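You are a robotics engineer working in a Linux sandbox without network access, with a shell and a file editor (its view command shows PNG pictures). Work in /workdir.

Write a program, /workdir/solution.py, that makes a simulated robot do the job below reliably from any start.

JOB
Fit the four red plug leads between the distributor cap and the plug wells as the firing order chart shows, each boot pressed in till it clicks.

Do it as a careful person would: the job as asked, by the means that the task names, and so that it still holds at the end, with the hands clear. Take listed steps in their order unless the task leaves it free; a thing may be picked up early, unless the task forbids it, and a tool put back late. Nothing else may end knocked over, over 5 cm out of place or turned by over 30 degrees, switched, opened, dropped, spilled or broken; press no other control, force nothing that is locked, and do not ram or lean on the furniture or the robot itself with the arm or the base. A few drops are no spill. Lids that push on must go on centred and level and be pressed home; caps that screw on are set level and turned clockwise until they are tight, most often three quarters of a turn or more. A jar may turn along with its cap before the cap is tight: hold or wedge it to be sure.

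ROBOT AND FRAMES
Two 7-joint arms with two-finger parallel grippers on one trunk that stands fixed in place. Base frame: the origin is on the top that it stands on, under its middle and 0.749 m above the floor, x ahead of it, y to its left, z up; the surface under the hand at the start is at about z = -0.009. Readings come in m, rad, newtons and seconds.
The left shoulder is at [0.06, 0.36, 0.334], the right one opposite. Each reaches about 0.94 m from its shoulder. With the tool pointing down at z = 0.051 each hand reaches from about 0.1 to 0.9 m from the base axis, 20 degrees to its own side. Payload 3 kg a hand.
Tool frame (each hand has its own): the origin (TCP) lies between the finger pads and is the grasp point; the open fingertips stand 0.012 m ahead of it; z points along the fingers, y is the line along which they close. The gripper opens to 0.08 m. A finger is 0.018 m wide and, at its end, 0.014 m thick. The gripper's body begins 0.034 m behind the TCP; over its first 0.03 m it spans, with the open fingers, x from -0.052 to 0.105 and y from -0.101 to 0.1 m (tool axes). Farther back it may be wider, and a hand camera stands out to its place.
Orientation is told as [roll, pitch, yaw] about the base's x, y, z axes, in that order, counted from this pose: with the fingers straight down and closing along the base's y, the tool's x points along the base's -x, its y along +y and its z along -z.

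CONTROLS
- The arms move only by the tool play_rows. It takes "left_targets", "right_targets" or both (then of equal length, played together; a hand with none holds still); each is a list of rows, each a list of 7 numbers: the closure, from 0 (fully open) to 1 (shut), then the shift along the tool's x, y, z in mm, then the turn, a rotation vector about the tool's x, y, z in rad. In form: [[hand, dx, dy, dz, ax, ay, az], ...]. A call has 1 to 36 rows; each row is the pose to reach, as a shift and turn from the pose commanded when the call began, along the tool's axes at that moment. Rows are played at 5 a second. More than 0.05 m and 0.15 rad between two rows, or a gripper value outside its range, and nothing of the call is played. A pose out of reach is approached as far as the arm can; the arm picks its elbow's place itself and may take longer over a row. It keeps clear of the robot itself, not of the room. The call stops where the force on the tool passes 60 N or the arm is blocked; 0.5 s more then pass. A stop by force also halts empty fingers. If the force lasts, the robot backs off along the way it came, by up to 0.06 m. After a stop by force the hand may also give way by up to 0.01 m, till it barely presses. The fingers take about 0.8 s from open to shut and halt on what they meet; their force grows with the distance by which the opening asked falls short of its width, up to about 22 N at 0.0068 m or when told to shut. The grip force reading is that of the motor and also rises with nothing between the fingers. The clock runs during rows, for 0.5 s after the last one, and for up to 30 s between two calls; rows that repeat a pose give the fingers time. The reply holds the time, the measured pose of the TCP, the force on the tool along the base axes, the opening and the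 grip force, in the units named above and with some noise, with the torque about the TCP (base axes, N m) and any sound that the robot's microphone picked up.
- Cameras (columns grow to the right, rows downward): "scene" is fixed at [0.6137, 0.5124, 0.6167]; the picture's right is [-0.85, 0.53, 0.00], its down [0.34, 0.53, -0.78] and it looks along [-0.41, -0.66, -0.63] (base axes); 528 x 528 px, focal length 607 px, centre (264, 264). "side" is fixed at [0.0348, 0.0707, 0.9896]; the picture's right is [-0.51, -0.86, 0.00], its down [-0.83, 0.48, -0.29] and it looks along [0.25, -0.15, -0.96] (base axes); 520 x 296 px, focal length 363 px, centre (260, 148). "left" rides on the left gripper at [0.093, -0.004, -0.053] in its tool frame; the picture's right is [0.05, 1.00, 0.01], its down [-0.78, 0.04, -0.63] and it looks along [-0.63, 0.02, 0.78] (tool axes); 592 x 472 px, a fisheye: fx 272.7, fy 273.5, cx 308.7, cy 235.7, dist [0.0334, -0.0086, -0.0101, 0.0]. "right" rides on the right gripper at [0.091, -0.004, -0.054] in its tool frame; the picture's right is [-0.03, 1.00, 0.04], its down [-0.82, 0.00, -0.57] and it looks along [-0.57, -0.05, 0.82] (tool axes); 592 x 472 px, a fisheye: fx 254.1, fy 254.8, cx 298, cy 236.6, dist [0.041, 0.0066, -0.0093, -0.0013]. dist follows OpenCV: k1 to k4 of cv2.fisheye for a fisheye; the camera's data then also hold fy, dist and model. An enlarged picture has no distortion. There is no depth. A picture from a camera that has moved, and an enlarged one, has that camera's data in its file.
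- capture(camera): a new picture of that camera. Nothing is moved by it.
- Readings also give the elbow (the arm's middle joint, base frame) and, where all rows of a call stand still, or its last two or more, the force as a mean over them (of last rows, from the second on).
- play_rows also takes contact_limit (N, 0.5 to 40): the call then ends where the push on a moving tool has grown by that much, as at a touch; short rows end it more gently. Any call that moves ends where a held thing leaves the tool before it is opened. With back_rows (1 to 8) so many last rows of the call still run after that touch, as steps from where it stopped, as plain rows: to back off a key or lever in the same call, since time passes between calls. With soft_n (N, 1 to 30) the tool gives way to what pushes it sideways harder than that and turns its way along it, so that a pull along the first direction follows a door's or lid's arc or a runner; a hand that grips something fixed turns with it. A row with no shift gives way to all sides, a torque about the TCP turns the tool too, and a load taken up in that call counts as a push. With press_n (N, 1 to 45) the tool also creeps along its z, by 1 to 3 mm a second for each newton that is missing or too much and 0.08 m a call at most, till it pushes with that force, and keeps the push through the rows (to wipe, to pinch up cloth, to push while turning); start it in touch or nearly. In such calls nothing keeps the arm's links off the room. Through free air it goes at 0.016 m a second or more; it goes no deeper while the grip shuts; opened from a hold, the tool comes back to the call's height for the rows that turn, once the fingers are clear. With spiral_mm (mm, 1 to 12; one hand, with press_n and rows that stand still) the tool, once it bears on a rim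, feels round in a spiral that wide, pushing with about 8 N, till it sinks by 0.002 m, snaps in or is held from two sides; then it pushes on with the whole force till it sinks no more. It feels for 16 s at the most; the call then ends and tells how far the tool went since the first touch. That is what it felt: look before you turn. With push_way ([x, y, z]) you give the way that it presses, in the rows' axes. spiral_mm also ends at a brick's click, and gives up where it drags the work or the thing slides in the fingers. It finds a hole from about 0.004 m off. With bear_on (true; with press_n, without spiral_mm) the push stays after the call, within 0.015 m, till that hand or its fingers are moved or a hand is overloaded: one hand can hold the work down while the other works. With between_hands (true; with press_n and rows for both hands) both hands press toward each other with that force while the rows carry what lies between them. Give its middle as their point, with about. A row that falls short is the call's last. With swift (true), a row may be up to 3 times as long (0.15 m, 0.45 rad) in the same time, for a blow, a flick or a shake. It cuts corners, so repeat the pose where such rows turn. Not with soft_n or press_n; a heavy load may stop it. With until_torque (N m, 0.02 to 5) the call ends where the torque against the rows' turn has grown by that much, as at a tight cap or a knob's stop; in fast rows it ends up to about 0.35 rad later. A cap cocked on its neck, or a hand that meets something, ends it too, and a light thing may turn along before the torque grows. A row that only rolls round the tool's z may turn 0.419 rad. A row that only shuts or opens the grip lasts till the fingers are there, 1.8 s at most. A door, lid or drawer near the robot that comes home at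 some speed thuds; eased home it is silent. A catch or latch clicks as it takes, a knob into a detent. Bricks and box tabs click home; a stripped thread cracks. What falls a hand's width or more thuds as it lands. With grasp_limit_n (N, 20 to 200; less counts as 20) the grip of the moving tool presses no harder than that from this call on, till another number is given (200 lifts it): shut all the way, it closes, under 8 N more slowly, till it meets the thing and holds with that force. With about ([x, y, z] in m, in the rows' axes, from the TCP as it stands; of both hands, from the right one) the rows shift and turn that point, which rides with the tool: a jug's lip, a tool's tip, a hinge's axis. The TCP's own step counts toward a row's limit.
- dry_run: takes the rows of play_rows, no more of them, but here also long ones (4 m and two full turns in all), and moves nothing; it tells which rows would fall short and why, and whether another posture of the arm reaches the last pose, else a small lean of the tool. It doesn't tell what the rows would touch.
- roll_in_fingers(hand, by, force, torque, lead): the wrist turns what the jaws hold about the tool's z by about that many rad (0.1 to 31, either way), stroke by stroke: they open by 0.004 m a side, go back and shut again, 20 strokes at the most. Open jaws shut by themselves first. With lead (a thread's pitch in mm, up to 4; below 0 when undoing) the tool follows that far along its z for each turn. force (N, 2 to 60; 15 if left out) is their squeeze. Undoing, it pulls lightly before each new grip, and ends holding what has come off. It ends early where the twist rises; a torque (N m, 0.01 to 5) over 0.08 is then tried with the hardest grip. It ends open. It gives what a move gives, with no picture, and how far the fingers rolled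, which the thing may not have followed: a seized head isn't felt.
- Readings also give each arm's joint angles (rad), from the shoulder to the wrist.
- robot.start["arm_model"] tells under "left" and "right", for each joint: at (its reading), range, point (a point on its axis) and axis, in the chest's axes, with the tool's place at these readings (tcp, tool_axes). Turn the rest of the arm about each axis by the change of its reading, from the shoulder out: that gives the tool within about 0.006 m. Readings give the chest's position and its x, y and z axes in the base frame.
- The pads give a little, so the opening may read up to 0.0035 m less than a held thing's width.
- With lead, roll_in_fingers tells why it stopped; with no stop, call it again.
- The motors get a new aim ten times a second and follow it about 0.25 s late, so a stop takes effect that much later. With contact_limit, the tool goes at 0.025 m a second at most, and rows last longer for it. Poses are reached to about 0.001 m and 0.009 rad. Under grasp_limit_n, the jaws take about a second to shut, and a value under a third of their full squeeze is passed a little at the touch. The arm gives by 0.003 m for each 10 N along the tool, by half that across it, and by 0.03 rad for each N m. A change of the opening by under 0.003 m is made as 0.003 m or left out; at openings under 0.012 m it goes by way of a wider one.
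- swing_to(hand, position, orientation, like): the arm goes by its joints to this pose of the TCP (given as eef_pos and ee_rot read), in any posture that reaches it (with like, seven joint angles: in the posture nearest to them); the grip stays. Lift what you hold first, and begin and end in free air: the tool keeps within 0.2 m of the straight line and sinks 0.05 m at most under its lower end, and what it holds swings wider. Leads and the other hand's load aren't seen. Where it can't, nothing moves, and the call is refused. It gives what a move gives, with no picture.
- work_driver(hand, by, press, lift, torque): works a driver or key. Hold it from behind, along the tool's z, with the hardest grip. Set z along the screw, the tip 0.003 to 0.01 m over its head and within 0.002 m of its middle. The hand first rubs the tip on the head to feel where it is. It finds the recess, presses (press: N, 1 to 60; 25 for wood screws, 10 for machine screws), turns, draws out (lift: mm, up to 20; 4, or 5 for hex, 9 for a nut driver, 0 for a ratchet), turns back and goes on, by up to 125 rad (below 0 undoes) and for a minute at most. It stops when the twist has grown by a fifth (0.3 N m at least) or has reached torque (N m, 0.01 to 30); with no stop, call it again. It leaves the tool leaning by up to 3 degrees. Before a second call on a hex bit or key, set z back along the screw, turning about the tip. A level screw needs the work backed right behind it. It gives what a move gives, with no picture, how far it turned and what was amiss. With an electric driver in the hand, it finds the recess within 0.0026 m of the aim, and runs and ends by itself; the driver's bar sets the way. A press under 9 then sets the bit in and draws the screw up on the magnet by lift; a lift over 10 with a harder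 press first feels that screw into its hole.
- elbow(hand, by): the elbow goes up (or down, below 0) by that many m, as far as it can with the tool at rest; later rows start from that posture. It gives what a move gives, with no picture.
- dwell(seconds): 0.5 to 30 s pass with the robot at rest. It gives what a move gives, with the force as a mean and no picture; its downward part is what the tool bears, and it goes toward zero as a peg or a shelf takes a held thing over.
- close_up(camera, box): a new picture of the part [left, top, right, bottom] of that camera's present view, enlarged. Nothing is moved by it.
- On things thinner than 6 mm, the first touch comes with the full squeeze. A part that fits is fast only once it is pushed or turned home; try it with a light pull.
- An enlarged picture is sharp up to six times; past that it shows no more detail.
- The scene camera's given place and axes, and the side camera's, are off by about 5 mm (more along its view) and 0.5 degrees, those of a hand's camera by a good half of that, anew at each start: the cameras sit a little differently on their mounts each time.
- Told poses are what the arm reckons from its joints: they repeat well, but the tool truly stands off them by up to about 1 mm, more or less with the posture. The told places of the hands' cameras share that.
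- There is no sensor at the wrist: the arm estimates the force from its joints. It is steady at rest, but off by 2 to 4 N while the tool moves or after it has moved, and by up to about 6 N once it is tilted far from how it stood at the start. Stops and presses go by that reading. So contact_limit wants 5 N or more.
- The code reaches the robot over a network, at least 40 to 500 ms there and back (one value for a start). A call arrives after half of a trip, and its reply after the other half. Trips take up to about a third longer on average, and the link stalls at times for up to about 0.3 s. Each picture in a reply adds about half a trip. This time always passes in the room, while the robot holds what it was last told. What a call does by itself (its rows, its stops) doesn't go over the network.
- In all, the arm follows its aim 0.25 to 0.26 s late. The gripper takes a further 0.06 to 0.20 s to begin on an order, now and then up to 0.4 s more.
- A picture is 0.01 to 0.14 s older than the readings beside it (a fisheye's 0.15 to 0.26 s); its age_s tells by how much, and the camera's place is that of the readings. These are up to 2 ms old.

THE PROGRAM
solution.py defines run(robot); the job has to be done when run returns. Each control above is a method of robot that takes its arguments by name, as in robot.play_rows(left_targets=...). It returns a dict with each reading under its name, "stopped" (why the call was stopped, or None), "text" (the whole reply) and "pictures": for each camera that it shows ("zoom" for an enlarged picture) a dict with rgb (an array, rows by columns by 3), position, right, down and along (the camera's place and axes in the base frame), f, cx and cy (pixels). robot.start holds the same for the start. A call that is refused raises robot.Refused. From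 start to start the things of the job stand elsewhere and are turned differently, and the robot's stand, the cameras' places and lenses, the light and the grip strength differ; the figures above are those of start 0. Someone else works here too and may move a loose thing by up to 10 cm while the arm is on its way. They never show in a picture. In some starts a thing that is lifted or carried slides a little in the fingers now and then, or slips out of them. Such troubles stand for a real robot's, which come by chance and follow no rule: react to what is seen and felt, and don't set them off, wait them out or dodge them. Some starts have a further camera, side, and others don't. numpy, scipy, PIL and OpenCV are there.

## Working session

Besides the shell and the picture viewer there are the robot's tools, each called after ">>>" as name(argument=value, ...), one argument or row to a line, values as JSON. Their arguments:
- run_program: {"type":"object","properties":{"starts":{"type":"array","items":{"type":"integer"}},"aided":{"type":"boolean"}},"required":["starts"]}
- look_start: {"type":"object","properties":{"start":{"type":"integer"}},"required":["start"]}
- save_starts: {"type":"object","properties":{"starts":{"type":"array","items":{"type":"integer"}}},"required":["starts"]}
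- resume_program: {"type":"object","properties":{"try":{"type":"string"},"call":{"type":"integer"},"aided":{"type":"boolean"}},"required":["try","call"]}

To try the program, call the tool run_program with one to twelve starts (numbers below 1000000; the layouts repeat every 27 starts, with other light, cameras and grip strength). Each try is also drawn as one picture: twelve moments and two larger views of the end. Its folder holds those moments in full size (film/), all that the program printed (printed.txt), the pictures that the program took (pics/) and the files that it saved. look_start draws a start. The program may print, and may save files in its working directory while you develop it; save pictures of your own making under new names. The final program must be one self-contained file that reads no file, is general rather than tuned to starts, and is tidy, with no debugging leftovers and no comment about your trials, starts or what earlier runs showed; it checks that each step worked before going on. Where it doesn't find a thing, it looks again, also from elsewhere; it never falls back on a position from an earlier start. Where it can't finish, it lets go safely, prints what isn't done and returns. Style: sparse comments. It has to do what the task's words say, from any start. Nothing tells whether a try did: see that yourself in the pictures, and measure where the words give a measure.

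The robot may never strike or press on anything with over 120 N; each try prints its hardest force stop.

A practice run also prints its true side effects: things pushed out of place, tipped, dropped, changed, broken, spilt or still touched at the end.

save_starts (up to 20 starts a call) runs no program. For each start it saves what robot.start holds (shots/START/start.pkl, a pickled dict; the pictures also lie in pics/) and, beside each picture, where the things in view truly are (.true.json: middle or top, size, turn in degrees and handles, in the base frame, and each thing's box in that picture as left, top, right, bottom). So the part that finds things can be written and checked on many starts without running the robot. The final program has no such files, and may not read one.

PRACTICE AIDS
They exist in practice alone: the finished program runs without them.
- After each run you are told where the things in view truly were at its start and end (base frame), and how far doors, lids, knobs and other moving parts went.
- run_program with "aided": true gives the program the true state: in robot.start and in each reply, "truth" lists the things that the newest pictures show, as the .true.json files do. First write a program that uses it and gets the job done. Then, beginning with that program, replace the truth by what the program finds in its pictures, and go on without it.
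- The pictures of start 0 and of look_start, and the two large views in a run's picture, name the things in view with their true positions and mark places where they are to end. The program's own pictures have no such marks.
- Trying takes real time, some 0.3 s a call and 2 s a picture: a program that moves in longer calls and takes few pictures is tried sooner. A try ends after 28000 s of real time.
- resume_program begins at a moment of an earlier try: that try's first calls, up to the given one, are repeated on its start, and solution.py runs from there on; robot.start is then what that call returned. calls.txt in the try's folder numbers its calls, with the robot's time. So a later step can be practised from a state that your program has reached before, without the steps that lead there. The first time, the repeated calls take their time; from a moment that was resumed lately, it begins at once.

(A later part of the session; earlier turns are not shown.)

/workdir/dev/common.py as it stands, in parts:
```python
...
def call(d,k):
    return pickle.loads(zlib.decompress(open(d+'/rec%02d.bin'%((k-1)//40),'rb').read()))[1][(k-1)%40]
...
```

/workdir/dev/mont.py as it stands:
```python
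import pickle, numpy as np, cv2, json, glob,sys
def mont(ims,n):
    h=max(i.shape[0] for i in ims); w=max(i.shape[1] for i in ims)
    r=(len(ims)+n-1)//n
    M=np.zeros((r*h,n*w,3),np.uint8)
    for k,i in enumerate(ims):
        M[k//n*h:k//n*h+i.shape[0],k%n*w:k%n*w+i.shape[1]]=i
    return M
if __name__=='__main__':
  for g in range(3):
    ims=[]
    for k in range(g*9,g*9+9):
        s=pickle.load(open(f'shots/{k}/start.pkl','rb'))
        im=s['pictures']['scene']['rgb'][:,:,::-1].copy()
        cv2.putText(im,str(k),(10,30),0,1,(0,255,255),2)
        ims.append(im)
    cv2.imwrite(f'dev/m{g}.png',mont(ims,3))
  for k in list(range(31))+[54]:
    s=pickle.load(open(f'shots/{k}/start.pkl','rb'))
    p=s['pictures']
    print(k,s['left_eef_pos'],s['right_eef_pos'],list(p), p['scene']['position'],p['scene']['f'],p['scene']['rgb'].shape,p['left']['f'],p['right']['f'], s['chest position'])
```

```bash
cd /workdir && python3 dev/sum.py 021_start53 021_start44 021_start37 | cut -c1-230
```

```text
== 021_start53
0) llllssss -- -- -- -- | h5 s (-10,19,0) r c5.5 g2.3 sl64 ro1 sk28 az45 #57 H1(.26,5mm,-3°) H2(.39,6mm,-1°) P33!
1) llllsss 5- -- -- -- | h2 l (-5,-14,3) r c4.6 g1.0 sl50 ro-36 sk0 az22 #112 P39!
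2) lllsss 52 -- -- -- | h6 s (-22,12,0) r c5.2 g1.2 sl57 ro0 sk15 az0 #174 P33!
3) lllss 52 6- -- --* | h3 l (-13,-16,3) r c2.6 g1.1 sl50 ro29 sk-28 az17 #240 H1(.55,5mm,4°) RG H1(.58,7mm,-1°) RG P39!
4) llss 52 63 -- -- | h- s (-14,20,0) r c10.7 g5.4 sl107 ro-2 sk-24 az-93 #303
5) llss 52 63 -- -- | h4 s (-8,27,0) r c4.1 g1.2 sl57 ro0 sk0 az0 #344 P27!
6) lls 52 63 -- 4- | h0 l (-11,-15,3) l c3.1 g0.4 sl57 ro0 sk0 az12 #406 T:the boot cannot be brought upright over 
7) lls 52 63 4- -- | h0 l (-12,-15,3) l c11.5 g1.8 sl50 ro-20 sk0 az45 #463 P50! T:the cameras could not be brought over th T:the cameras could not be brought over th
10) ls 52(0.38) 63 40 -- | h- s (-17,30,0) l c10.3 g4.9 sl78 ro0 sk0 az85 #544
11) ls 52(0.376) 63 40 -- | h7 s (-7,36,0) r c3.8 g1.0 sl64 ro0 sk0 az-6 #598 P39!
12) l 52 63 40 7- | h1 l (-13,-22,2) r c7.9 g0.3 sl50 ro25 sk0 az12 #665 ref ref T:something pulled at the right hand
13) l 52(0.374) 63 40 7- | h1 l (-15,-23,2) r c8.5 g0.3 sl50 ro26 sk0 az-12 #721 T:the boot cannot be brought upright over 
14) l 52(0.378) 63 40 7- | h- l (-14,-23,2) l c8.8 g1.2 sl52 ro-18 sk0 az-102 #786 T:a move was stopped (left hand): the held
15) l 52(0.381) 63 40 7- | h- l (-14,-22,3) r c10.5 g1.7 sl88 ro0 sk4 az60 #824
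16) l 52(0.373) 63 40 7- | h1 l (-18,-22,2) r c7.4 g0.3 sl50 ro27 sk0 az12 #863 ref ref T:the boot cannot be brought upright over 
17) l 52 63 40 7- | h- l (-17,-22,2) l c9.7 g1.2 sl52 ro18 sk0 az-143 #929
18) l 52(0.376) 63 40 7- | h1 l (-21,-19,2) r c8.8 g0.3 sl50 ro26 sk0 az12 #968 T:the lead was lost while lifting it
19) l 52(0.381) 63 40 7- | h- l (-20,-19,3) r c10.8 g1.9 sl90 ro17 sk3 az73 #1002 ref
20) l 52 63 40 7- | h1 l (-5,-25,2) r c11.1 g0.2 sl50 ro-13 sk0 az12 #1043 H2(.31,-1mm,-7°) T:the boot cannot be brought upright over 
21) l 52 63 40 7- | h1 l (-5,-24,2) r c11.2 g1.7 sl50 ro25 sk0 az12 #1101 T:a move was stopped (right hand): the hel
22) l 52(0.381) 63 40 7- | h1 l (-4,-25,2) r c21.2 g3.9 sl50 ro-29 sk-15 az-12 #1180 H2(.35,-1mm,-6°) T:the boot cannot be brought upright over 
23) l 52 63 40 7- | h1 l (-6,-24,2) r c20.6 g4.5 sl50 ro13 sk0 az12 #1242 T:the boot cannot be brought upright over 
24) l 52(0.381) 63 40 7- | h- l (-6,-24,3) r c14.8 g1.7 sl87 ro0 sk-1 az-139 #1310 ref
25) l 52(0.375) 63 40 7- | h1 l (-24,-7,2) r c13.5 g1.4 sl50 ro-13 sk0 az-12 #1363 T:a pose was out of reach
26) l 52(0.38) 63 40 7- | h1 l (-24,-7,2) r c21.4 g3.2 sl50 ro-5 sk-15 az-12 #1403 P39!
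27)  52 63 40 71
cpu 1541 rssMB 573
== 021_start44
0) llllssss -- -- -- -- | h5 s (-7,25,0) r c4.7 g1.0 sl64 ro0 sk0 az22 #55 P27!
1) llllsss 5- -- -- -- | h2 l (-6,-15,3) l c3.4 g1.0 sl50 ro-25 sk-15 az57 #106 RG H1(.07,-1mm,0°) H1(.55,2mm,-7°) P45!
2) lllsss 52 -- -- -- | h6 s (-17,22,0) r c3.4 g1.0 sl64 ro0 sk0 az22 #164 P27!
3) lllss 52 6- --* -- | h3 l (-12,-17,3) l c3.0 g0.5 sl57 ro0 sk0 az70 #221 P45!
4) llss 52 63 -- -- | h4 s (-13,12,0) r c4.5 g1.9 sl64 ro0 sk-28 az28 #275 T:the fingers did not close on the lead
5) llss 52 63 -- -- | h4 s (-12,12,0) l c6.9 g2.6 sl64 ro0 sk-28 az22 #313 T:the fingers did not close on the lead
6) llss 52 63 -- -- | h4 s (-12,12,0) r c8.3 g5.0 sl64 ro0 sk-28 az28 #348 T:the fingers did not close on the lead
7) llss 52 63 -- -- | h- s (-12,12,0) r c8.0 g3.3 sl83 ro0 sk0 az91 #389
8) llss 52 63 -- -- | h4 s (-18,18,0) r c3.6 g1.0 sl64 ro0 sk0 az28 #436 P33!
9) lls 52 63 4- -- | h0 l (-9,-16,3) r c4.0 g1.2 sl50 ro8 sk-28 az6 #490 H1(.04,0mm,0°) H2(.38,3mm,-8°) T:the boot cannot be brought upright over 
10) lls 52 63 4- -- | h0 l (-10,-16,3) l c6.0 g1.8 sl50 ro6 sk-28 az-22 #563 H1(.03,3mm,-1°) H2(.57,4mm,-3°) P45!
11) ls 52 63 40 -- | h- s (-29,16,0) l c10.0 g4.9 sl91 ro0 sk-6 az-89 #637
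12) ls 52 63 40 -- | h7 s (-21,17,0) r c4.3 g1.9 sl64 ro0 sk-15 az28 #690 P33!
13) l 52 63 40 7- | h1 l (-12,-18,3) r c4.3 g1.6 sl50 ro40 sk-28 az6 #749 T:the fingers did not close on the lead
14) l 52 63 40 7- | h1 l (-12,-18,4) r c6.6 g3.9 sl50 ro40 sk-28 az0 #786 T:the fingers did not close on the lead
15) l 52 63 40 7- | h- l (-12,-18,4) l c5.7 g1.9 sl90 ro14 sk-8 az-118 #829
16) l 52 63 40 7- | h1 l (-17,-19,3) r c5.2 g2.4 sl50 ro25 sk28 az6 #868 T:the fingers did not close on the lead
17) l 52 63 40 7- | h1 l (-16,-20,3) r c9.8 g2.1 sl57 ro26 sk0 az0 #906 P39!
18)  52 63 40 71
cpu 353 rssMB 537
== 021_start37
0) llllssss -- -- -- -- | h6 s (-8,24,0) l c3.8 g1.2 sl57 ro0 sk15 az-57 #56 P21!
1) llllsss 6- -- -- -- | h3 l (-6,-18,4) l c2.8 g0.1 sl50 ro8 sk0 az70 #108 P33!
2) lllsss 63 -- -- -- | h5 s (-14,4,0) l c6.1 g2.3 sl64 ro2 sk28 az-57 #162 H1(.26,3mm,0°) H2(.57,4mm,0°) P21!
3) lllss 63 5- -- -- | h2 l (-5,-16,3) l c4.2 g1.5 sl57 ro-22 sk-15 az-6 #225 RG H1(.40,-2mm,-5°) RG P27!
4) llss 63 52 -- -- | h- s (-17,21,0) l c6.1 g1.4 sl128 ro0 sk25 az-96 #292
5) llss 63 52 -- -- | h7 s (-8,27,0) l c3.6 g0.8 sl50 ro0 sk15 az-70 #332 P21!
6) lls 63 52 7- -- | h1 l (-15,-15,4) r c4.5 g0.1 sl50 ro-7 sk0 az12 #389 T:the lead was lost while lifting it
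7) lls 63 52 7- -- | h1 l (-16,-16,4) r c6.6 g1.4 sl50 ro0 sk0 az12 #431 P27!
8) ls 63 52 71 -- | h- s (-27,23,0) l c8.0 g2.4 sl128 ro1 sk50 az-96 #493 T:the fingers did not close on the lead
9) ls 63 52 71 -- | h- s (-27,23,0) l c10.7 g5.1 sl128 ro2 sk50 az-94 #532 T:the fingers did not close on the lead
10) ls 63 52 71 -- | h- s (-27,23,0) r c11.9 g6.9 sl90 ro0 sk28 az92 #571
11) ls 63 52 71 -- | h- s (-30,26,0) l c5.9 g0.6 sl128 ro0 sk0 az-71 #611
12) ls 63 52 71 -- | h4 s (-13,36,0) l c2.7 g0.3 sl50 ro0 sk0 az-70 #653 H1(.27,0mm,5°) P33!
13) l 63 52 71 4- | h0 l (-17,-8,4) r c4.5 g0.3 sl50 ro14 sk0 az12 #707 P21!
14)  63 52 71 40
cpu 254 rssMB 533
```

```bash
cd /workdir && for r in runs/02[01]_*; do awk -v r=$r '/^PLAN/{pl=$0} /^#/{pp=p; p=$0} /^WIDTH/{ if (pl ~ /sk-?(2[0-9]|[3-5][0-9]) /) {n=split(pl,a," "); match(p,/F \[[^]]*\]/); f=substr(p,RSTART,RLENGTH); match(pp,/F \[[^]]*\]/); g=substr(pp,RSTART,RLENGTH); printf "%s %s %s %s %s %s %s ex%.1f th%.0f %s %s\n", substr(r,6), a[2],a[3],a[4],a[n-4],a[n-3],a[n-2],$2*1000,$3*1000,g,f}}' $r/dbg.txt; done | head -70
```

```text
020_start0 1 hNone long sl90 ro-1 sk50 ex13.8 th20 F [-0.8, 1.8, 1.1] F [-1.0, 1.6, -0.3]
020_start0 2 h2 long sl50 ro-3 sk-28 ex-1.6 th20 F [0.4, 1.3, 2.0] F [1.1, 1.0, 1.0]
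020_start0 7 h3 long sl50 ro-16 sk-28 ex-2.1 th20 F [1.7, 1.2, 1.4] F [4.3, 1.2, 5.0]
020_start0 7 h3 long sl50 ro-16 sk-28 ex-1.3 th20 F [1.9, 0.3, 0.9] F [3.6, -0.2, 3.2]
020_start0 7 h3 long sl50 ro-16 sk-28 ex-1.3 th20 F [1.6, 1.1, 0.5] F [2.4, 0.7, 1.4]
020_start0 9 hNone long sl48 ro-13 sk20 ex-0.5 th7 F [-3.1, -0.9, 1.0] F [-2.9, 0.1, 1.1]
020_start0 10 h3 long sl57 ro-19 sk-28 ex-20.3 th20 F [0.9, 1.8, 3.2] F [0.8, 1.9, 3.1]
020_start0 11 hNone long sl110 ro7 sk25 ex-2.1 th20 F [-2.9, -0.4, 0.5] F [-1.9, 0.0, 0.3]
020_start0 12 hNone long sl110 ro10 sk25 ex-2.1 th20 F [-3.1, 0.7, 0.2] F [-1.6, 0.9, 1.5]
020_start0 13 hNone long sl110 ro10 sk25 ex-2.1 th20 F [-1.9, 0.4, -0.3] F [-1.0, -0.5, 1.4]
020_start0 14 hNone long sl110 ro11 sk25 ex-2.1 th20 F [-1.9, -0.5, 0.1] F [0.0, -0.6, 1.7]
020_start0 15 hNone long sl110 ro-13 sk50 ex13.8 th20 F [-2.3, 0.6, 0.9] F [-2.3, 0.6, -0.5]
020_start0 16 h3 long sl50 ro-27 sk-28 ex-20.3 th20 F [1.6, 1.6, 2.6] F [1.6, 1.4, 2.0]
020_start0 17 hNone long sl110 ro10 sk-50 ex-20.3 th20 F [-1.9, -1.6, 2.1] F [0.0, -1.1, 1.2]
020_start0 18 hNone long sl106 ro14 sk27 ex-6.3 th7 F [-1.7, -1.3, 4.6] F [-1.6, 0.4, 2.4]
020_start0 19 hNone long sl59 ro-19 sk-43 ex-0.8 th7 F [0.8, -0.2, 3.3] F [0.8, -0.4, 3.3]
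020_start0 21 hNone long sl104 ro0 sk-22 ex-0.8 th7 F [-2.3, -0.8, 0.2] F [-2.4, -0.5, 0.5]
020_start1 1 h2 long sl50 ro26 sk-28 ex0.2 th20 F [-0.6, -0.5, 1.0] F [-0.6, -0.4, 0.9]
020_start1 2 h2 long sl50 ro27 sk28 ex10.5 th20 F [1.0, -0.4, 2.0] F [1.7, -1.4, 1.8]
020_start1 6 hNone short sl104 ro-5 sk-43 ex-1.1 th7 F [-1.7, -1.0, 1.9] F [-1.6, -1.4, 1.9]
020_start1 9 h4 short sl50 ro-1 sk-28 ex-1.6 th16 F [-1.3, 0.6, 3.2] F [0.4, 0.2, 3.3]
020_start1 9 h4 short sl50 ro-1 sk-28 ex-2.1 th16 F [0.5, 1.1, 1.2] F [1.1, 0.5, 2.2]
020_start1 10 h0 long sl50 ro17 sk-28 ex-0.1 th20 F [-0.1, -0.8, 1.0] F [0.0, -1.1, 1.1]
020_start1 10 h0 long sl50 ro17 sk-28 ex-2.9 th20 F [-1.1, -1.0, -0.4] F [-1.3, -1.0, 0.9]
020_start10 3 h3 long sl50 ro11 sk-28 ex1.3 th21 F [-0.3, -1.7, -1.3] F [-0.1, -1.0, -1.6]
020_start10 5 hNone short sl128 ro0 sk25 ex7.0 th16 F [0.1, 1.3, -0.8] F [0.5, 0.9, -1.9]
020_start23 5 h4 short sl64 ro-6 sk-28 ex-2.3 th17 F [-2.2, 1.5, 0.8] F [-3.1, 1.2, 0.6]
020_start23 5 h4 short sl64 ro-6 sk-28 ex-2.2 th17 F [-1.1, 0.5, -0.3] F [-1.6, 0.0, 0.0]
020_start23 7 h7 short sl64 ro-1 sk-28 ex-2.1 th17 F [-0.9, -0.2, 3.7] F [-1.8, -1.5, 3.4]
020_start23 7 h7 short sl64 ro-1 sk-28 ex-2.1 th17 F [-0.2, 4.6, 2.5] F [2.5, 0.5, 4.3]
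020_start26 0 h5 short sl57 ro1 sk28 ex-1.8 th16 F [-0.3, 0.1, 0.2] F [-1.0, 0.6, 2.5]
020_start26 0 h5 short sl57 ro1 sk28 ex-1.8 th16 F [0.3, 0.6, -0.2] F [0.4, 0.6, -0.3]
020_start26 1 h5 short sl57 ro0 sk28 ex-1.4 th16 F [-0.1, -3.1, 4.4] F [0.9, 0.2, 3.6]
020_start26 7 h4 short sl57 ro3 sk28 ex-1.8 th16 F [-0.6, 2.4, 3.3] F [-3.1, 0.8, 4.6]
020_start26 7 h4 short sl57 ro3 sk28 ex-1.8 th16 F [0.3, 1.0, -0.7] F [-0.3, 0.7, 2.2]
020_start26 7 h4 short sl57 ro3 sk28 ex-1.8 th16 F [0.2, 0.2, -0.8] F [0.0, 0.1, -0.7]
020_start26 13 h0 long sl57 ro-6 sk28 ex-1.0 th20 F [0.8, 0.5, 0.2] F [0.8, 0.4, 0.3]
020_start26 13 h0 long sl57 ro-6 sk28 ex-2.2 th20 F [0.6, 0.2, 0.2] F [0.7, 0.1, 0.0]
020_start26 15 h7 short sl57 ro-1 sk-28 ex-1.8 th16 F [0.6, -0.6, 1.4] F [2.4, -0.8, 3.2]
020_start26 15 h7 short sl57 ro-1 sk-28 ex-1.8 th16 F [0.7, -1.1, 1.1] F [0.4, -0.6, 1.5]
020_start26 15 h7 short sl57 ro-1 sk-28 ex-1.8 th16 F [0.1, -1.1, 1.4] F [0.4, -1.1, 1.4]
021_start36 8 hNone short sl88 ro-1 sk-37 ex-1.0 th7 F [0.4, -1.8, 0.3] F [0.9, -2.1, 0.4]
021_start37 2 h5 short sl64 ro2 sk28 ex-2.3 th16 F [-1.3, -3.2, 1.7] F [-1.6, -2.7, 1.7]
021_start37 4 hNone short sl128 ro0 sk25 ex-2.1 th16 F [-0.1, -3.2, 2.1] F [-1.6, -3.9, 6.6]
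021_start37 8 hNone short sl128 ro1 sk50 ex13.5 th16 F [-1.3, -2.1, 1.0] F [-1.4, -2.1, 1.1]
021_start37 9 hNone short sl128 ro2 sk50 ex13.5 th16 F [1.0, -0.8, 0.9] F [0.7, -0.9, 0.4]
021_start37 10 hNone short sl90 ro0 sk28 ex-2.3 th21 F [1.6, -1.9, 2.9] F [2.1, -3.1, 3.4]
021_start44 4 h4 short sl64 ro0 sk-28 ex7.3 th17 F [0.0, -1.3, 2.5] F [0.1, -1.3, 2.6]
021_start44 5 h4 short sl64 ro0 sk-28 ex7.5 th17 F [1.8, 1.0, 2.2] F [2.1, 1.1, 0.8]
021_start44 6 h4 short sl64 ro0 sk-28 ex7.3 th17 F [0.8, -0.9, -0.2] F [0.9, -0.8, 0.1]
021_start44 9 h0 long sl50 ro8 sk-28 ex0.6 th21 F [-1.0, -0.9, -0.7] F [-0.8, -0.7, -0.9]
021_start44 10 h0 long sl50 ro6 sk-28 ex0.6 th21 F [0.3, 1.4, 1.7] F [-0.2, 1.5, 1.2]
021_start44 13 h1 long sl50 ro40 sk-28 ex11.8 th21 F [-0.2, -1.4, 3.1] F [-0.2, -1.2, 3.3]
021_start44 14 h1 long sl50 ro40 sk-28 ex11.8 th21 F [0.3, 0.5, 0.7] F [0.4, 0.5, 0.7]
021_start44 16 h1 long sl50 ro25 sk28 ex8.0 th21 F [0.1, -1.1, 2.2] F [-3.6, 0.3, 8.3]
021_start48 1 h3 long sl50 ro-19 sk-28 ex4.2 th22 F [1.6, -1.5, 2.8] F [5.6, 2.4, 9.6]
021_start48 4 h7 short sl50 ro0 sk28 ex-1.8 th17 F [-0.4, -0.7, 2.5] F [-0.8, -0.3, 2.1]
021_start48 6 hNone short sl90 ro0 sk-25 ex-2.2 th17 F [1.2, -1.1, 2.7] F [0.5, -0.5, 1.9]
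021_start53 0 h5 short sl64 ro1 sk28 ex-2.0 th16 F [0.5, 1.5, 4.0] F [-0.5, -1.4, 4.9]
021_start53 3 h3 long sl50 ro29 sk-28 ex-1.9 th20 F [-1.6, 0.5, 1.5] F [-1.4, 0.6, 1.1]
021_start53 3 h3 long sl50 ro29 sk-28 ex-0.7 th20 F [-1.0, 0.8, 0.4] F [-1.1, 0.8, 0.3]
021_start53 3 h3 long sl50 ro29 sk-28 ex-1.0 th20 F [-0.9, 1.7, 0.9] F [-0.9, 1.6, 0.9]
021_start53 4 hNone short sl107 ro-2 sk-24 ex-1.0 th7 F [3.7, 0.5, 3.1] F [1.9, 0.2, 1.4]
021_start57 7 hNone short sl64 ro-5 sk-56 ex-1.1 th7 F [0.0, 1.2, 1.5] F [-0.4, 1.4, 1.1]
```

```bash
cd /workdir && grep -B3 -A3 -E "^WIDTH 0.0(07|11|13)" runs/021_start44/dbg.txt runs/021_start37/dbg.txt -h | sed -E 's/ q \[[^]]*\]//' | cut -c1-200 | head -60; cat > dev/e5.py <<'E'
exec(open('/workdir/dev/common.py').read())
for a in sys.argv[1:]:
    d,k=a.split(':'); c=call('runs/'+d,int(k)); print(c[1]); print('\n'.join(l for l in c[2]['text'].split('\n') if 'width' in l or 'gripper' in l or not l.startswith(('left_','right_','chest'))))
E
```

```text
#285 play_rows right 637.1 [0.2385, 0.1175, 0.0335] F [-0.3, -0.4, -0.9] w 0.0404 
#286 play_rows right 639.5 [0.2384, 0.1174, 0.0128] F [0.0, -1.3, 2.5] w 0.0404 
#287 play_rows right 641.0 [0.2385, 0.1174, 0.0129] F [0.1, -1.3, 2.6] w 0.0238 
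WIDTH 0.00725808999248238 0.016541910007517622
#288 play_rows right 642.5 [0.2384, 0.1173, 0.0128] F [0.0, -1.2, 2.4] w 0.0448 
#289 play_rows right 645.1 [0.2362, 0.1067, 0.0459] F [-0.5, -0.7, -0.4] w 0.0448 
#290 play_rows right 646.8 [0.2361, 0.1067, 0.0458] F [-0.4, -1.0, -0.7] w 0.0598 
--
#319 play_rows left 704.7 [0.2389, 0.118, 0.0332] F [2.5, 1.2, 1.9] w 0.0408 
#320 play_rows left 707.1 [0.2389, 0.1165, 0.0128] F [1.8, 1.0, 2.2] w 0.0408 
#321 play_rows left 708.8 [0.2388, 0.1166, 0.0128] F [2.1, 1.1, 0.8] w 0.024 
WIDTH 0.007458089992482379 0.016541910007517622
#322 play_rows left 710.4 [0.2389, 0.1165, 0.0129] F [1.8, 1.4, 0.4] w 0.045 
#323 play_rows left 712.9 [0.2357, 0.1085, 0.0459] F [2.4, 1.5, -1.2] w 0.045 
#324 play_rows left 714.5 [0.2357, 0.1085, 0.0458] F [2.3, 1.5, -1.2] w 0.06 
--
#360 play_rows right 798.6 [0.2404, 0.1173, 0.0335] F [0.9, -1.8, 1.5] w 0.0408 
#361 play_rows right 801.0 [0.2417, 0.117, 0.0127] F [0.8, -0.9, -0.2] w 0.0408 
#362 play_rows right 802.7 [0.2416, 0.117, 0.0127] F [0.9, -0.8, 0.1] w 0.0238 
WIDTH 0.00725808999248238 0.016541910007517622
#363 play_rows right 804.2 [0.2416, 0.117, 0.0127] F [0.9, -0.8, 0.0] w 0.0448 
#364 play_rows right 806.8 [0.2372, 0.1095, 0.0464] F [-0.3, -0.3, -2.6] w 0.0448 
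#365 play_rows right 808.4 [0.2372, 0.1095, 0.0463] F [-0.3, -0.2, -2.3] w 0.06 
--
#759 play_rows right 1594.1 [0.3198, -0.1848, 0.0578] F [-1.5, 0.0, 2.7] w 0.0464 
#760 play_rows right 1596.5 [0.3063, -0.1824, 0.0412] F [-0.2, -1.4, 3.1] w 0.0464 
#761 play_rows right 1598.2 [0.3061, -0.1823, 0.0412] F [-0.2, -1.2, 3.3] w 0.0332 
WIDTH 0.01178034729795795 0.02141965270204205
#762 play_rows right 1599.7 [0.3061, -0.1824, 0.0411] F [-0.2, -1.2, 3.1] w 0.0502 
#763 play_rows right 1602.3 [0.3165, -0.1897, 0.074] F [0.8, -1.3, 1.5] w 0.0502 
#764 play_rows right 1603.8 [0.3165, -0.1896, 0.0739] F [0.7, -1.4, 1.7] w 0.0602 
--
#794 play_rows right 1659.3 [0.3193, -0.1858, 0.0585] F [-0.4, -1.7, 0.7] w 0.0462 
#795 play_rows right 1661.7 [0.306, -0.1824, 0.0422] F [0.3, 0.5, 0.7] w 0.0462 
#796 play_rows right 1663.4 [0.3059, -0.1824, 0.042] F [0.4, 0.5, 0.7] w 0.0332 
WIDTH 0.01178034729795795 0.02141965270204205
#797 play_rows right 1665.0 [0.3059, -0.1824, 0.042] F [0.4, 0.7, 0.7] w 0.0502 
#798 play_rows right 1667.5 [0.3193, -0.1804, 0.0743] F [-1.5, 0.3, 0.3] w 0.0502 
#799 play_rows right 1669.0 [0.3193, -0.1804, 0.0742] F [-1.6, 0.4, 0.3] w 0.0602 
--
#879 play_rows right 1839.4 [0.2686, -0.1977, 0.0506] F [0.4, 0.1, 1.9] w 0.0462 
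#880 play_rows right 1841.7 [0.2626, -0.2036, 0.0318] F [0.1, -1.1, 2.2] w 0.0462 
#881 play_rows right 1843.5 [0.2621, -0.203, 0.0344] F [-3.6, 0.3, 8.3] w 0.0294 
WIDTH 0.007980347297957949 0.02141965270204205
#882 play_rows right 1845.9 [0.2621, -0.2022, 0.0359] F [-2.5, -0.7, 1.0] w 0.0504 
#883 play_rows right 1848.5 [0.2756, -0.2059, 0.064] F [-0.5, -1.6, -1.0] w 0.0504 
#884 play_rows right 1850.0 [0.2756, -0.2058, 0.064] F [-0.6, -1.9, -0.8] w 0.0604 
--
#504 play_rows left 948.8 [0.1802, 0.49, 0.0299] F [-1.2, -3.1, 0.5] w 0.0626 
#505 play_rows left 950.9 [0.1792, 0.4913, 0.0105] F [-1.3, -2.1, 1.0] w 0.0626 
#506 play_rows left 952.5 [0.1792, 0.4912, 0.0104] F [-1.4, -2.1, 1.1] w 0.0294 
WIDTH 0.013542849425070985 0.015857150574929015
#507 play_rows left 954.0 [0.1792, 0.4912, 0.0105] F [-1.3, -2.0, 1.2] w 0.0653 
#508 play_rows left 956.5 [0.1932, 0.4989, 0.0414] F [0.5, -1.5, -0.9] w 0.0655 
#509 play_rows left 957.8 [0.1932, 0.499, 0.0413] F [0.6, -1.3, -0.9] w 0.0605 
--
#543 play_rows left 1021.6 [0.1772, 0.4912, 0.0314] F [0.7, -3.7, 0.6] w 0.0605 
#544 play_rows left 1023.8 [0.1771, 0.4919, 0.0107] F [1.0, -0.8, 0.9] w 0.0605  stopped in row 7 (left hand): the force on the tool changed by as much as was asked; the commanded pose now lies on the
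#545 play_rows left 1025.9 [0.177, 0.4919, 0.0108] F [0.7, -0.9, 0.4] w 0.0294 
WIDTH 0.013542849425070985 0.015857150574929015
```

```bash
cd /workdir && grep -n -E "^(PLAN|TROUBLE|SCAN)" runs/021_start53/dbg.txt | sed -n 15,22p | cut -c1-80; awk '/^PLAN 7/{f=1} /^SCAN 10/{f=0} f' runs/021_start53/dbg.txt | grep -v -E "^PRESS|capture|close_up" | tail -32 | sed -E 's/ +/ /g; s/stopped in.*//' | cut -c1-170
```

```text
598:TROUBLE0 the boot cannot be brought upright over its hole
615:TROUBLE the boot cannot be brought upright over its hole
637:SCAN 7 6 l0.44 s0.63 l0.61 [(5, 2, 0.391, 0), (6, 3, 0.391, 0), (4, None, 0.
675:PLAN 7 h0 long [-0.12  -0.155  0.038] [ 0.1  -0.68 -0.73] l c11.5 g1.8 sl50 
746:TROUBLE the cameras could not be brought over the bench
753:TROUBLE the cameras could not be brought over the bench
780:SCAN 10 6 s0.63 l0.61 [(5, 2, 0.38, 0), (6, 3, 0.391, 0), (4, 0, 0.393, 0), 
796:PLAN 10 hNone short [-0.174  0.308  0.008] [-0.54  0.84  0.02] l c10.3 g4.9 
#498 play_rows left 898.1 [0.3835, -0.0895, 0.0785] F [-0.2, 0.8, 39.4] w 0.0198 q [ 0.53 0.96 0.74 1.58 -0.94 1.74 -3.33] 
#499 play_rows left 900.5 [0.3835, -0.0897, 0.0767] F [2.2, -0.3, 39.6] w 0.0198 q [ 0.53 0.95 0.74 1.59 -0.94 1.72 -3.32] 
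#500 play_rows left 902.9 [0.3836, -0.0896, 0.0749] F [3.7, -5.0, 37.3] w 0.0201 q [ 0.51 0.96 0.77 1.6 -0.95 1.7 -3.31] heard: snap
#501 play_rows left 905.2 [0.3841, -0.0906, 0.075] F [4.6, -3.4, 3.2] w 0.0198 q [ 0.54 0.98 0.74 1.55 -0.94 1.76 -3.32] 
#502 play_rows left 906.4 [0.3866, -0.0889, 0.0789] F [7.1, 3.8, 16.3] w 0.0288 q [ 0.56 0.98 0.74 1.54 -0.95 1.78 -3.34] 
#503 play_rows left 908.6 [0.3735, -0.1111, 0.0927] F [5.5, 10.5, 4.2] w 0.0288 q [ 0.63 1.01 0.73 1.42 -0.92 1.87 -3.37] 
#504 play_rows left 911.9 [0.3656, -0.1696, 0.1175] F [0.8, -0.7, 0.6] w 0.0288 q [ 0.81 1.12 0.7 1.1 -0.94 2.01 -3.48] 
#505 swing_to left 914.8 [0.3721, -0.1847, 0.138] F [-0.2, -1.1, -1.2] w 0.0288 q [ 0.83 1.13 0.7 1.01 -0.93 2.03 -3.5 ] dq 0.01
#506 swing_to left 915.7 [0.3795, -0.1973, 0.1604] F [0.7, -0.6, 0.2] w 0.0288 q [ 0.84 1.13 0.71 0.92 -0.91 2.04 -3.5 ] dq 0.01
#507 swing_to left 916.6 [0.3855, -0.2084, 0.1815] F [-0.6, -0.1, 0.3] w 0.0288 q [ 0.87 1.13 0.71 0.83 -0.9 2.06 -3.52] dq 0.02
#508 swing_to left 917.8 [0.3636, -0.2173, 0.1914] F [4.5, 0.6, 0.4] w 0.0288 q [ 0.97 1.23 0.7 0.57 -0.84 2.19 -3.54] dq 0.08
#509 swing_to left 918.9 [0.3438, -0.2231, 0.2006] F [2.8, -1.3, 0.7] w 0.0288 q [ 1.02 1.27 0.69 0.45 -0.8 2.24 -3.54] dq 0.14
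#510 swing_to right 953.2 [0.4163, -0.1947, 0.3872] F [-1.1, 1.6, 1.6] w 0.06 q [ 0.26 -0.2 0.07 2.11 0.18 1.71 0.06] dq 0.00
#513 swing_to right 955.0 [0.5243, -0.213, 0.3632] F [-3.2, 1.0, -0.6] w 0.06 q [0.19 0.29 0. 1.61 0.26 2. 0.31] dq 0.01
TROUBLE the cameras could not be brought over the bench
#516 swing_to right 986.7 [0.454, -0.2351, 0.3909] F [-1.3, 1.1, 1.0] w 0.06 q [ 0.17 -0.07 0.03 1.97 0.2 1.82 -0.19] dq 0.00
#519 swing_to right 988.4 [0.5364, -0.2531, 0.3559] F [-3.7, 1.9, 0.9] w 0.06 q [ 0.12 0.34 -0.04 1.58 0.3 2.04 0.22] dq 0.04
TROUBLE the cameras could not be brought over the bench
#522 swing_to left 1019.5 [0.3607, -0.2323, 0.2071] F [0.0, -0.7, 1.4] w 0.0288 q [ 0.99 1.19 0.65 0.58 -0.8 2.14 -3.51] dq 0.00
#523 swing_to left 1020.6 [0.3799, -0.242, 0.2176] F [0.7, -2.4, 0.2] w 0.0288 q [ 0.94 1.1 0.64 0.74 -0.85 2.01 -3.46] dq 0.01
#524 swing_to left 1022.4 [0.4123, -0.2422, 0.2494] F [0.7, -2.1, 1.2] w 0.0288 q [ 0.74 0.72 0.66 1.42 -1.07 1.49 -3.26] dq 0.03
#525 swing_to left 1025.5 [0.4475, -0.2739, 0.2566] F [0.2, -1.3, 0.4] w 0.0288 q [ 0.98 0.55 0.21 1.65 -1.3 0.9 -1.56] dq 0.02
#526 swing_to left 1028.4 [0.3446, 0.3861, 0.5387] F [4.3, -2.0, 0.5] w 0.0288 q [ 0.68 -0.8 0.08 2.7 -1.37 2.03 -0.24] dq 0.01
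#527 swing_to left 1031.2 [0.2909, 0.1534, 0.3921] F [0.6, 1.4, -0.6] w 0.0288 q [ 1.41 -1. -0.63 2.61 -0.28 1.38 1.24] dq 0.08
#530 swing_to left 1033.2 [0.3252, 0.147, 0.3828] F [1.4, 0.1, 1.6] w 0.0288 q [ 0.84 -0.6 -0.25 2.49 0.12 1.39 0.55] dq 0.04
#533 swing_to left 1035.2 [0.4249, 0.1459, 0.3605] F [0.2, 0.4, -0.8] w 0.0288 q [ 0.5 -0.1 -0.12 2.09 0.31 1.65 0.29] dq 0.01
#536 swing_to right 1038.5 [0.2733, -0.2188, 0.4104] F [-0.2, 1.2, 1.7] w 0.06 q [ 0.26 -0.99 0.14 2.65 0.26 1.54 0.39] dq 0.01
#539 swing_to right 1040.6 [0.3878, -0.2088, 0.3628] F [-1.1, 1.1, 0.5] w 0.06 q [ 0.21 -0.36 0.09 2.33 0.24 1.56 0.33] dq 0.00
#542 swing_to right 1042.9 [0.5377, -0.271, 0.3625] F [-3.4, 1.5, 0.8] w 0.06 q [ 0.08 0.32 -0.04 1.58 0.31 2.05 0.19] dq 0.02
CHECK [0.68, 0.69, 0.71, 0.66, 0.75, 0.66]
links [[0.16, 0.55, 0.55, 0.55], [0.55, 0.1, 0.55, 0.55], [0.55, 0.55, 0.1, 0.55], [0.55, 0.55, 0.55, 0.05]]
links []
```

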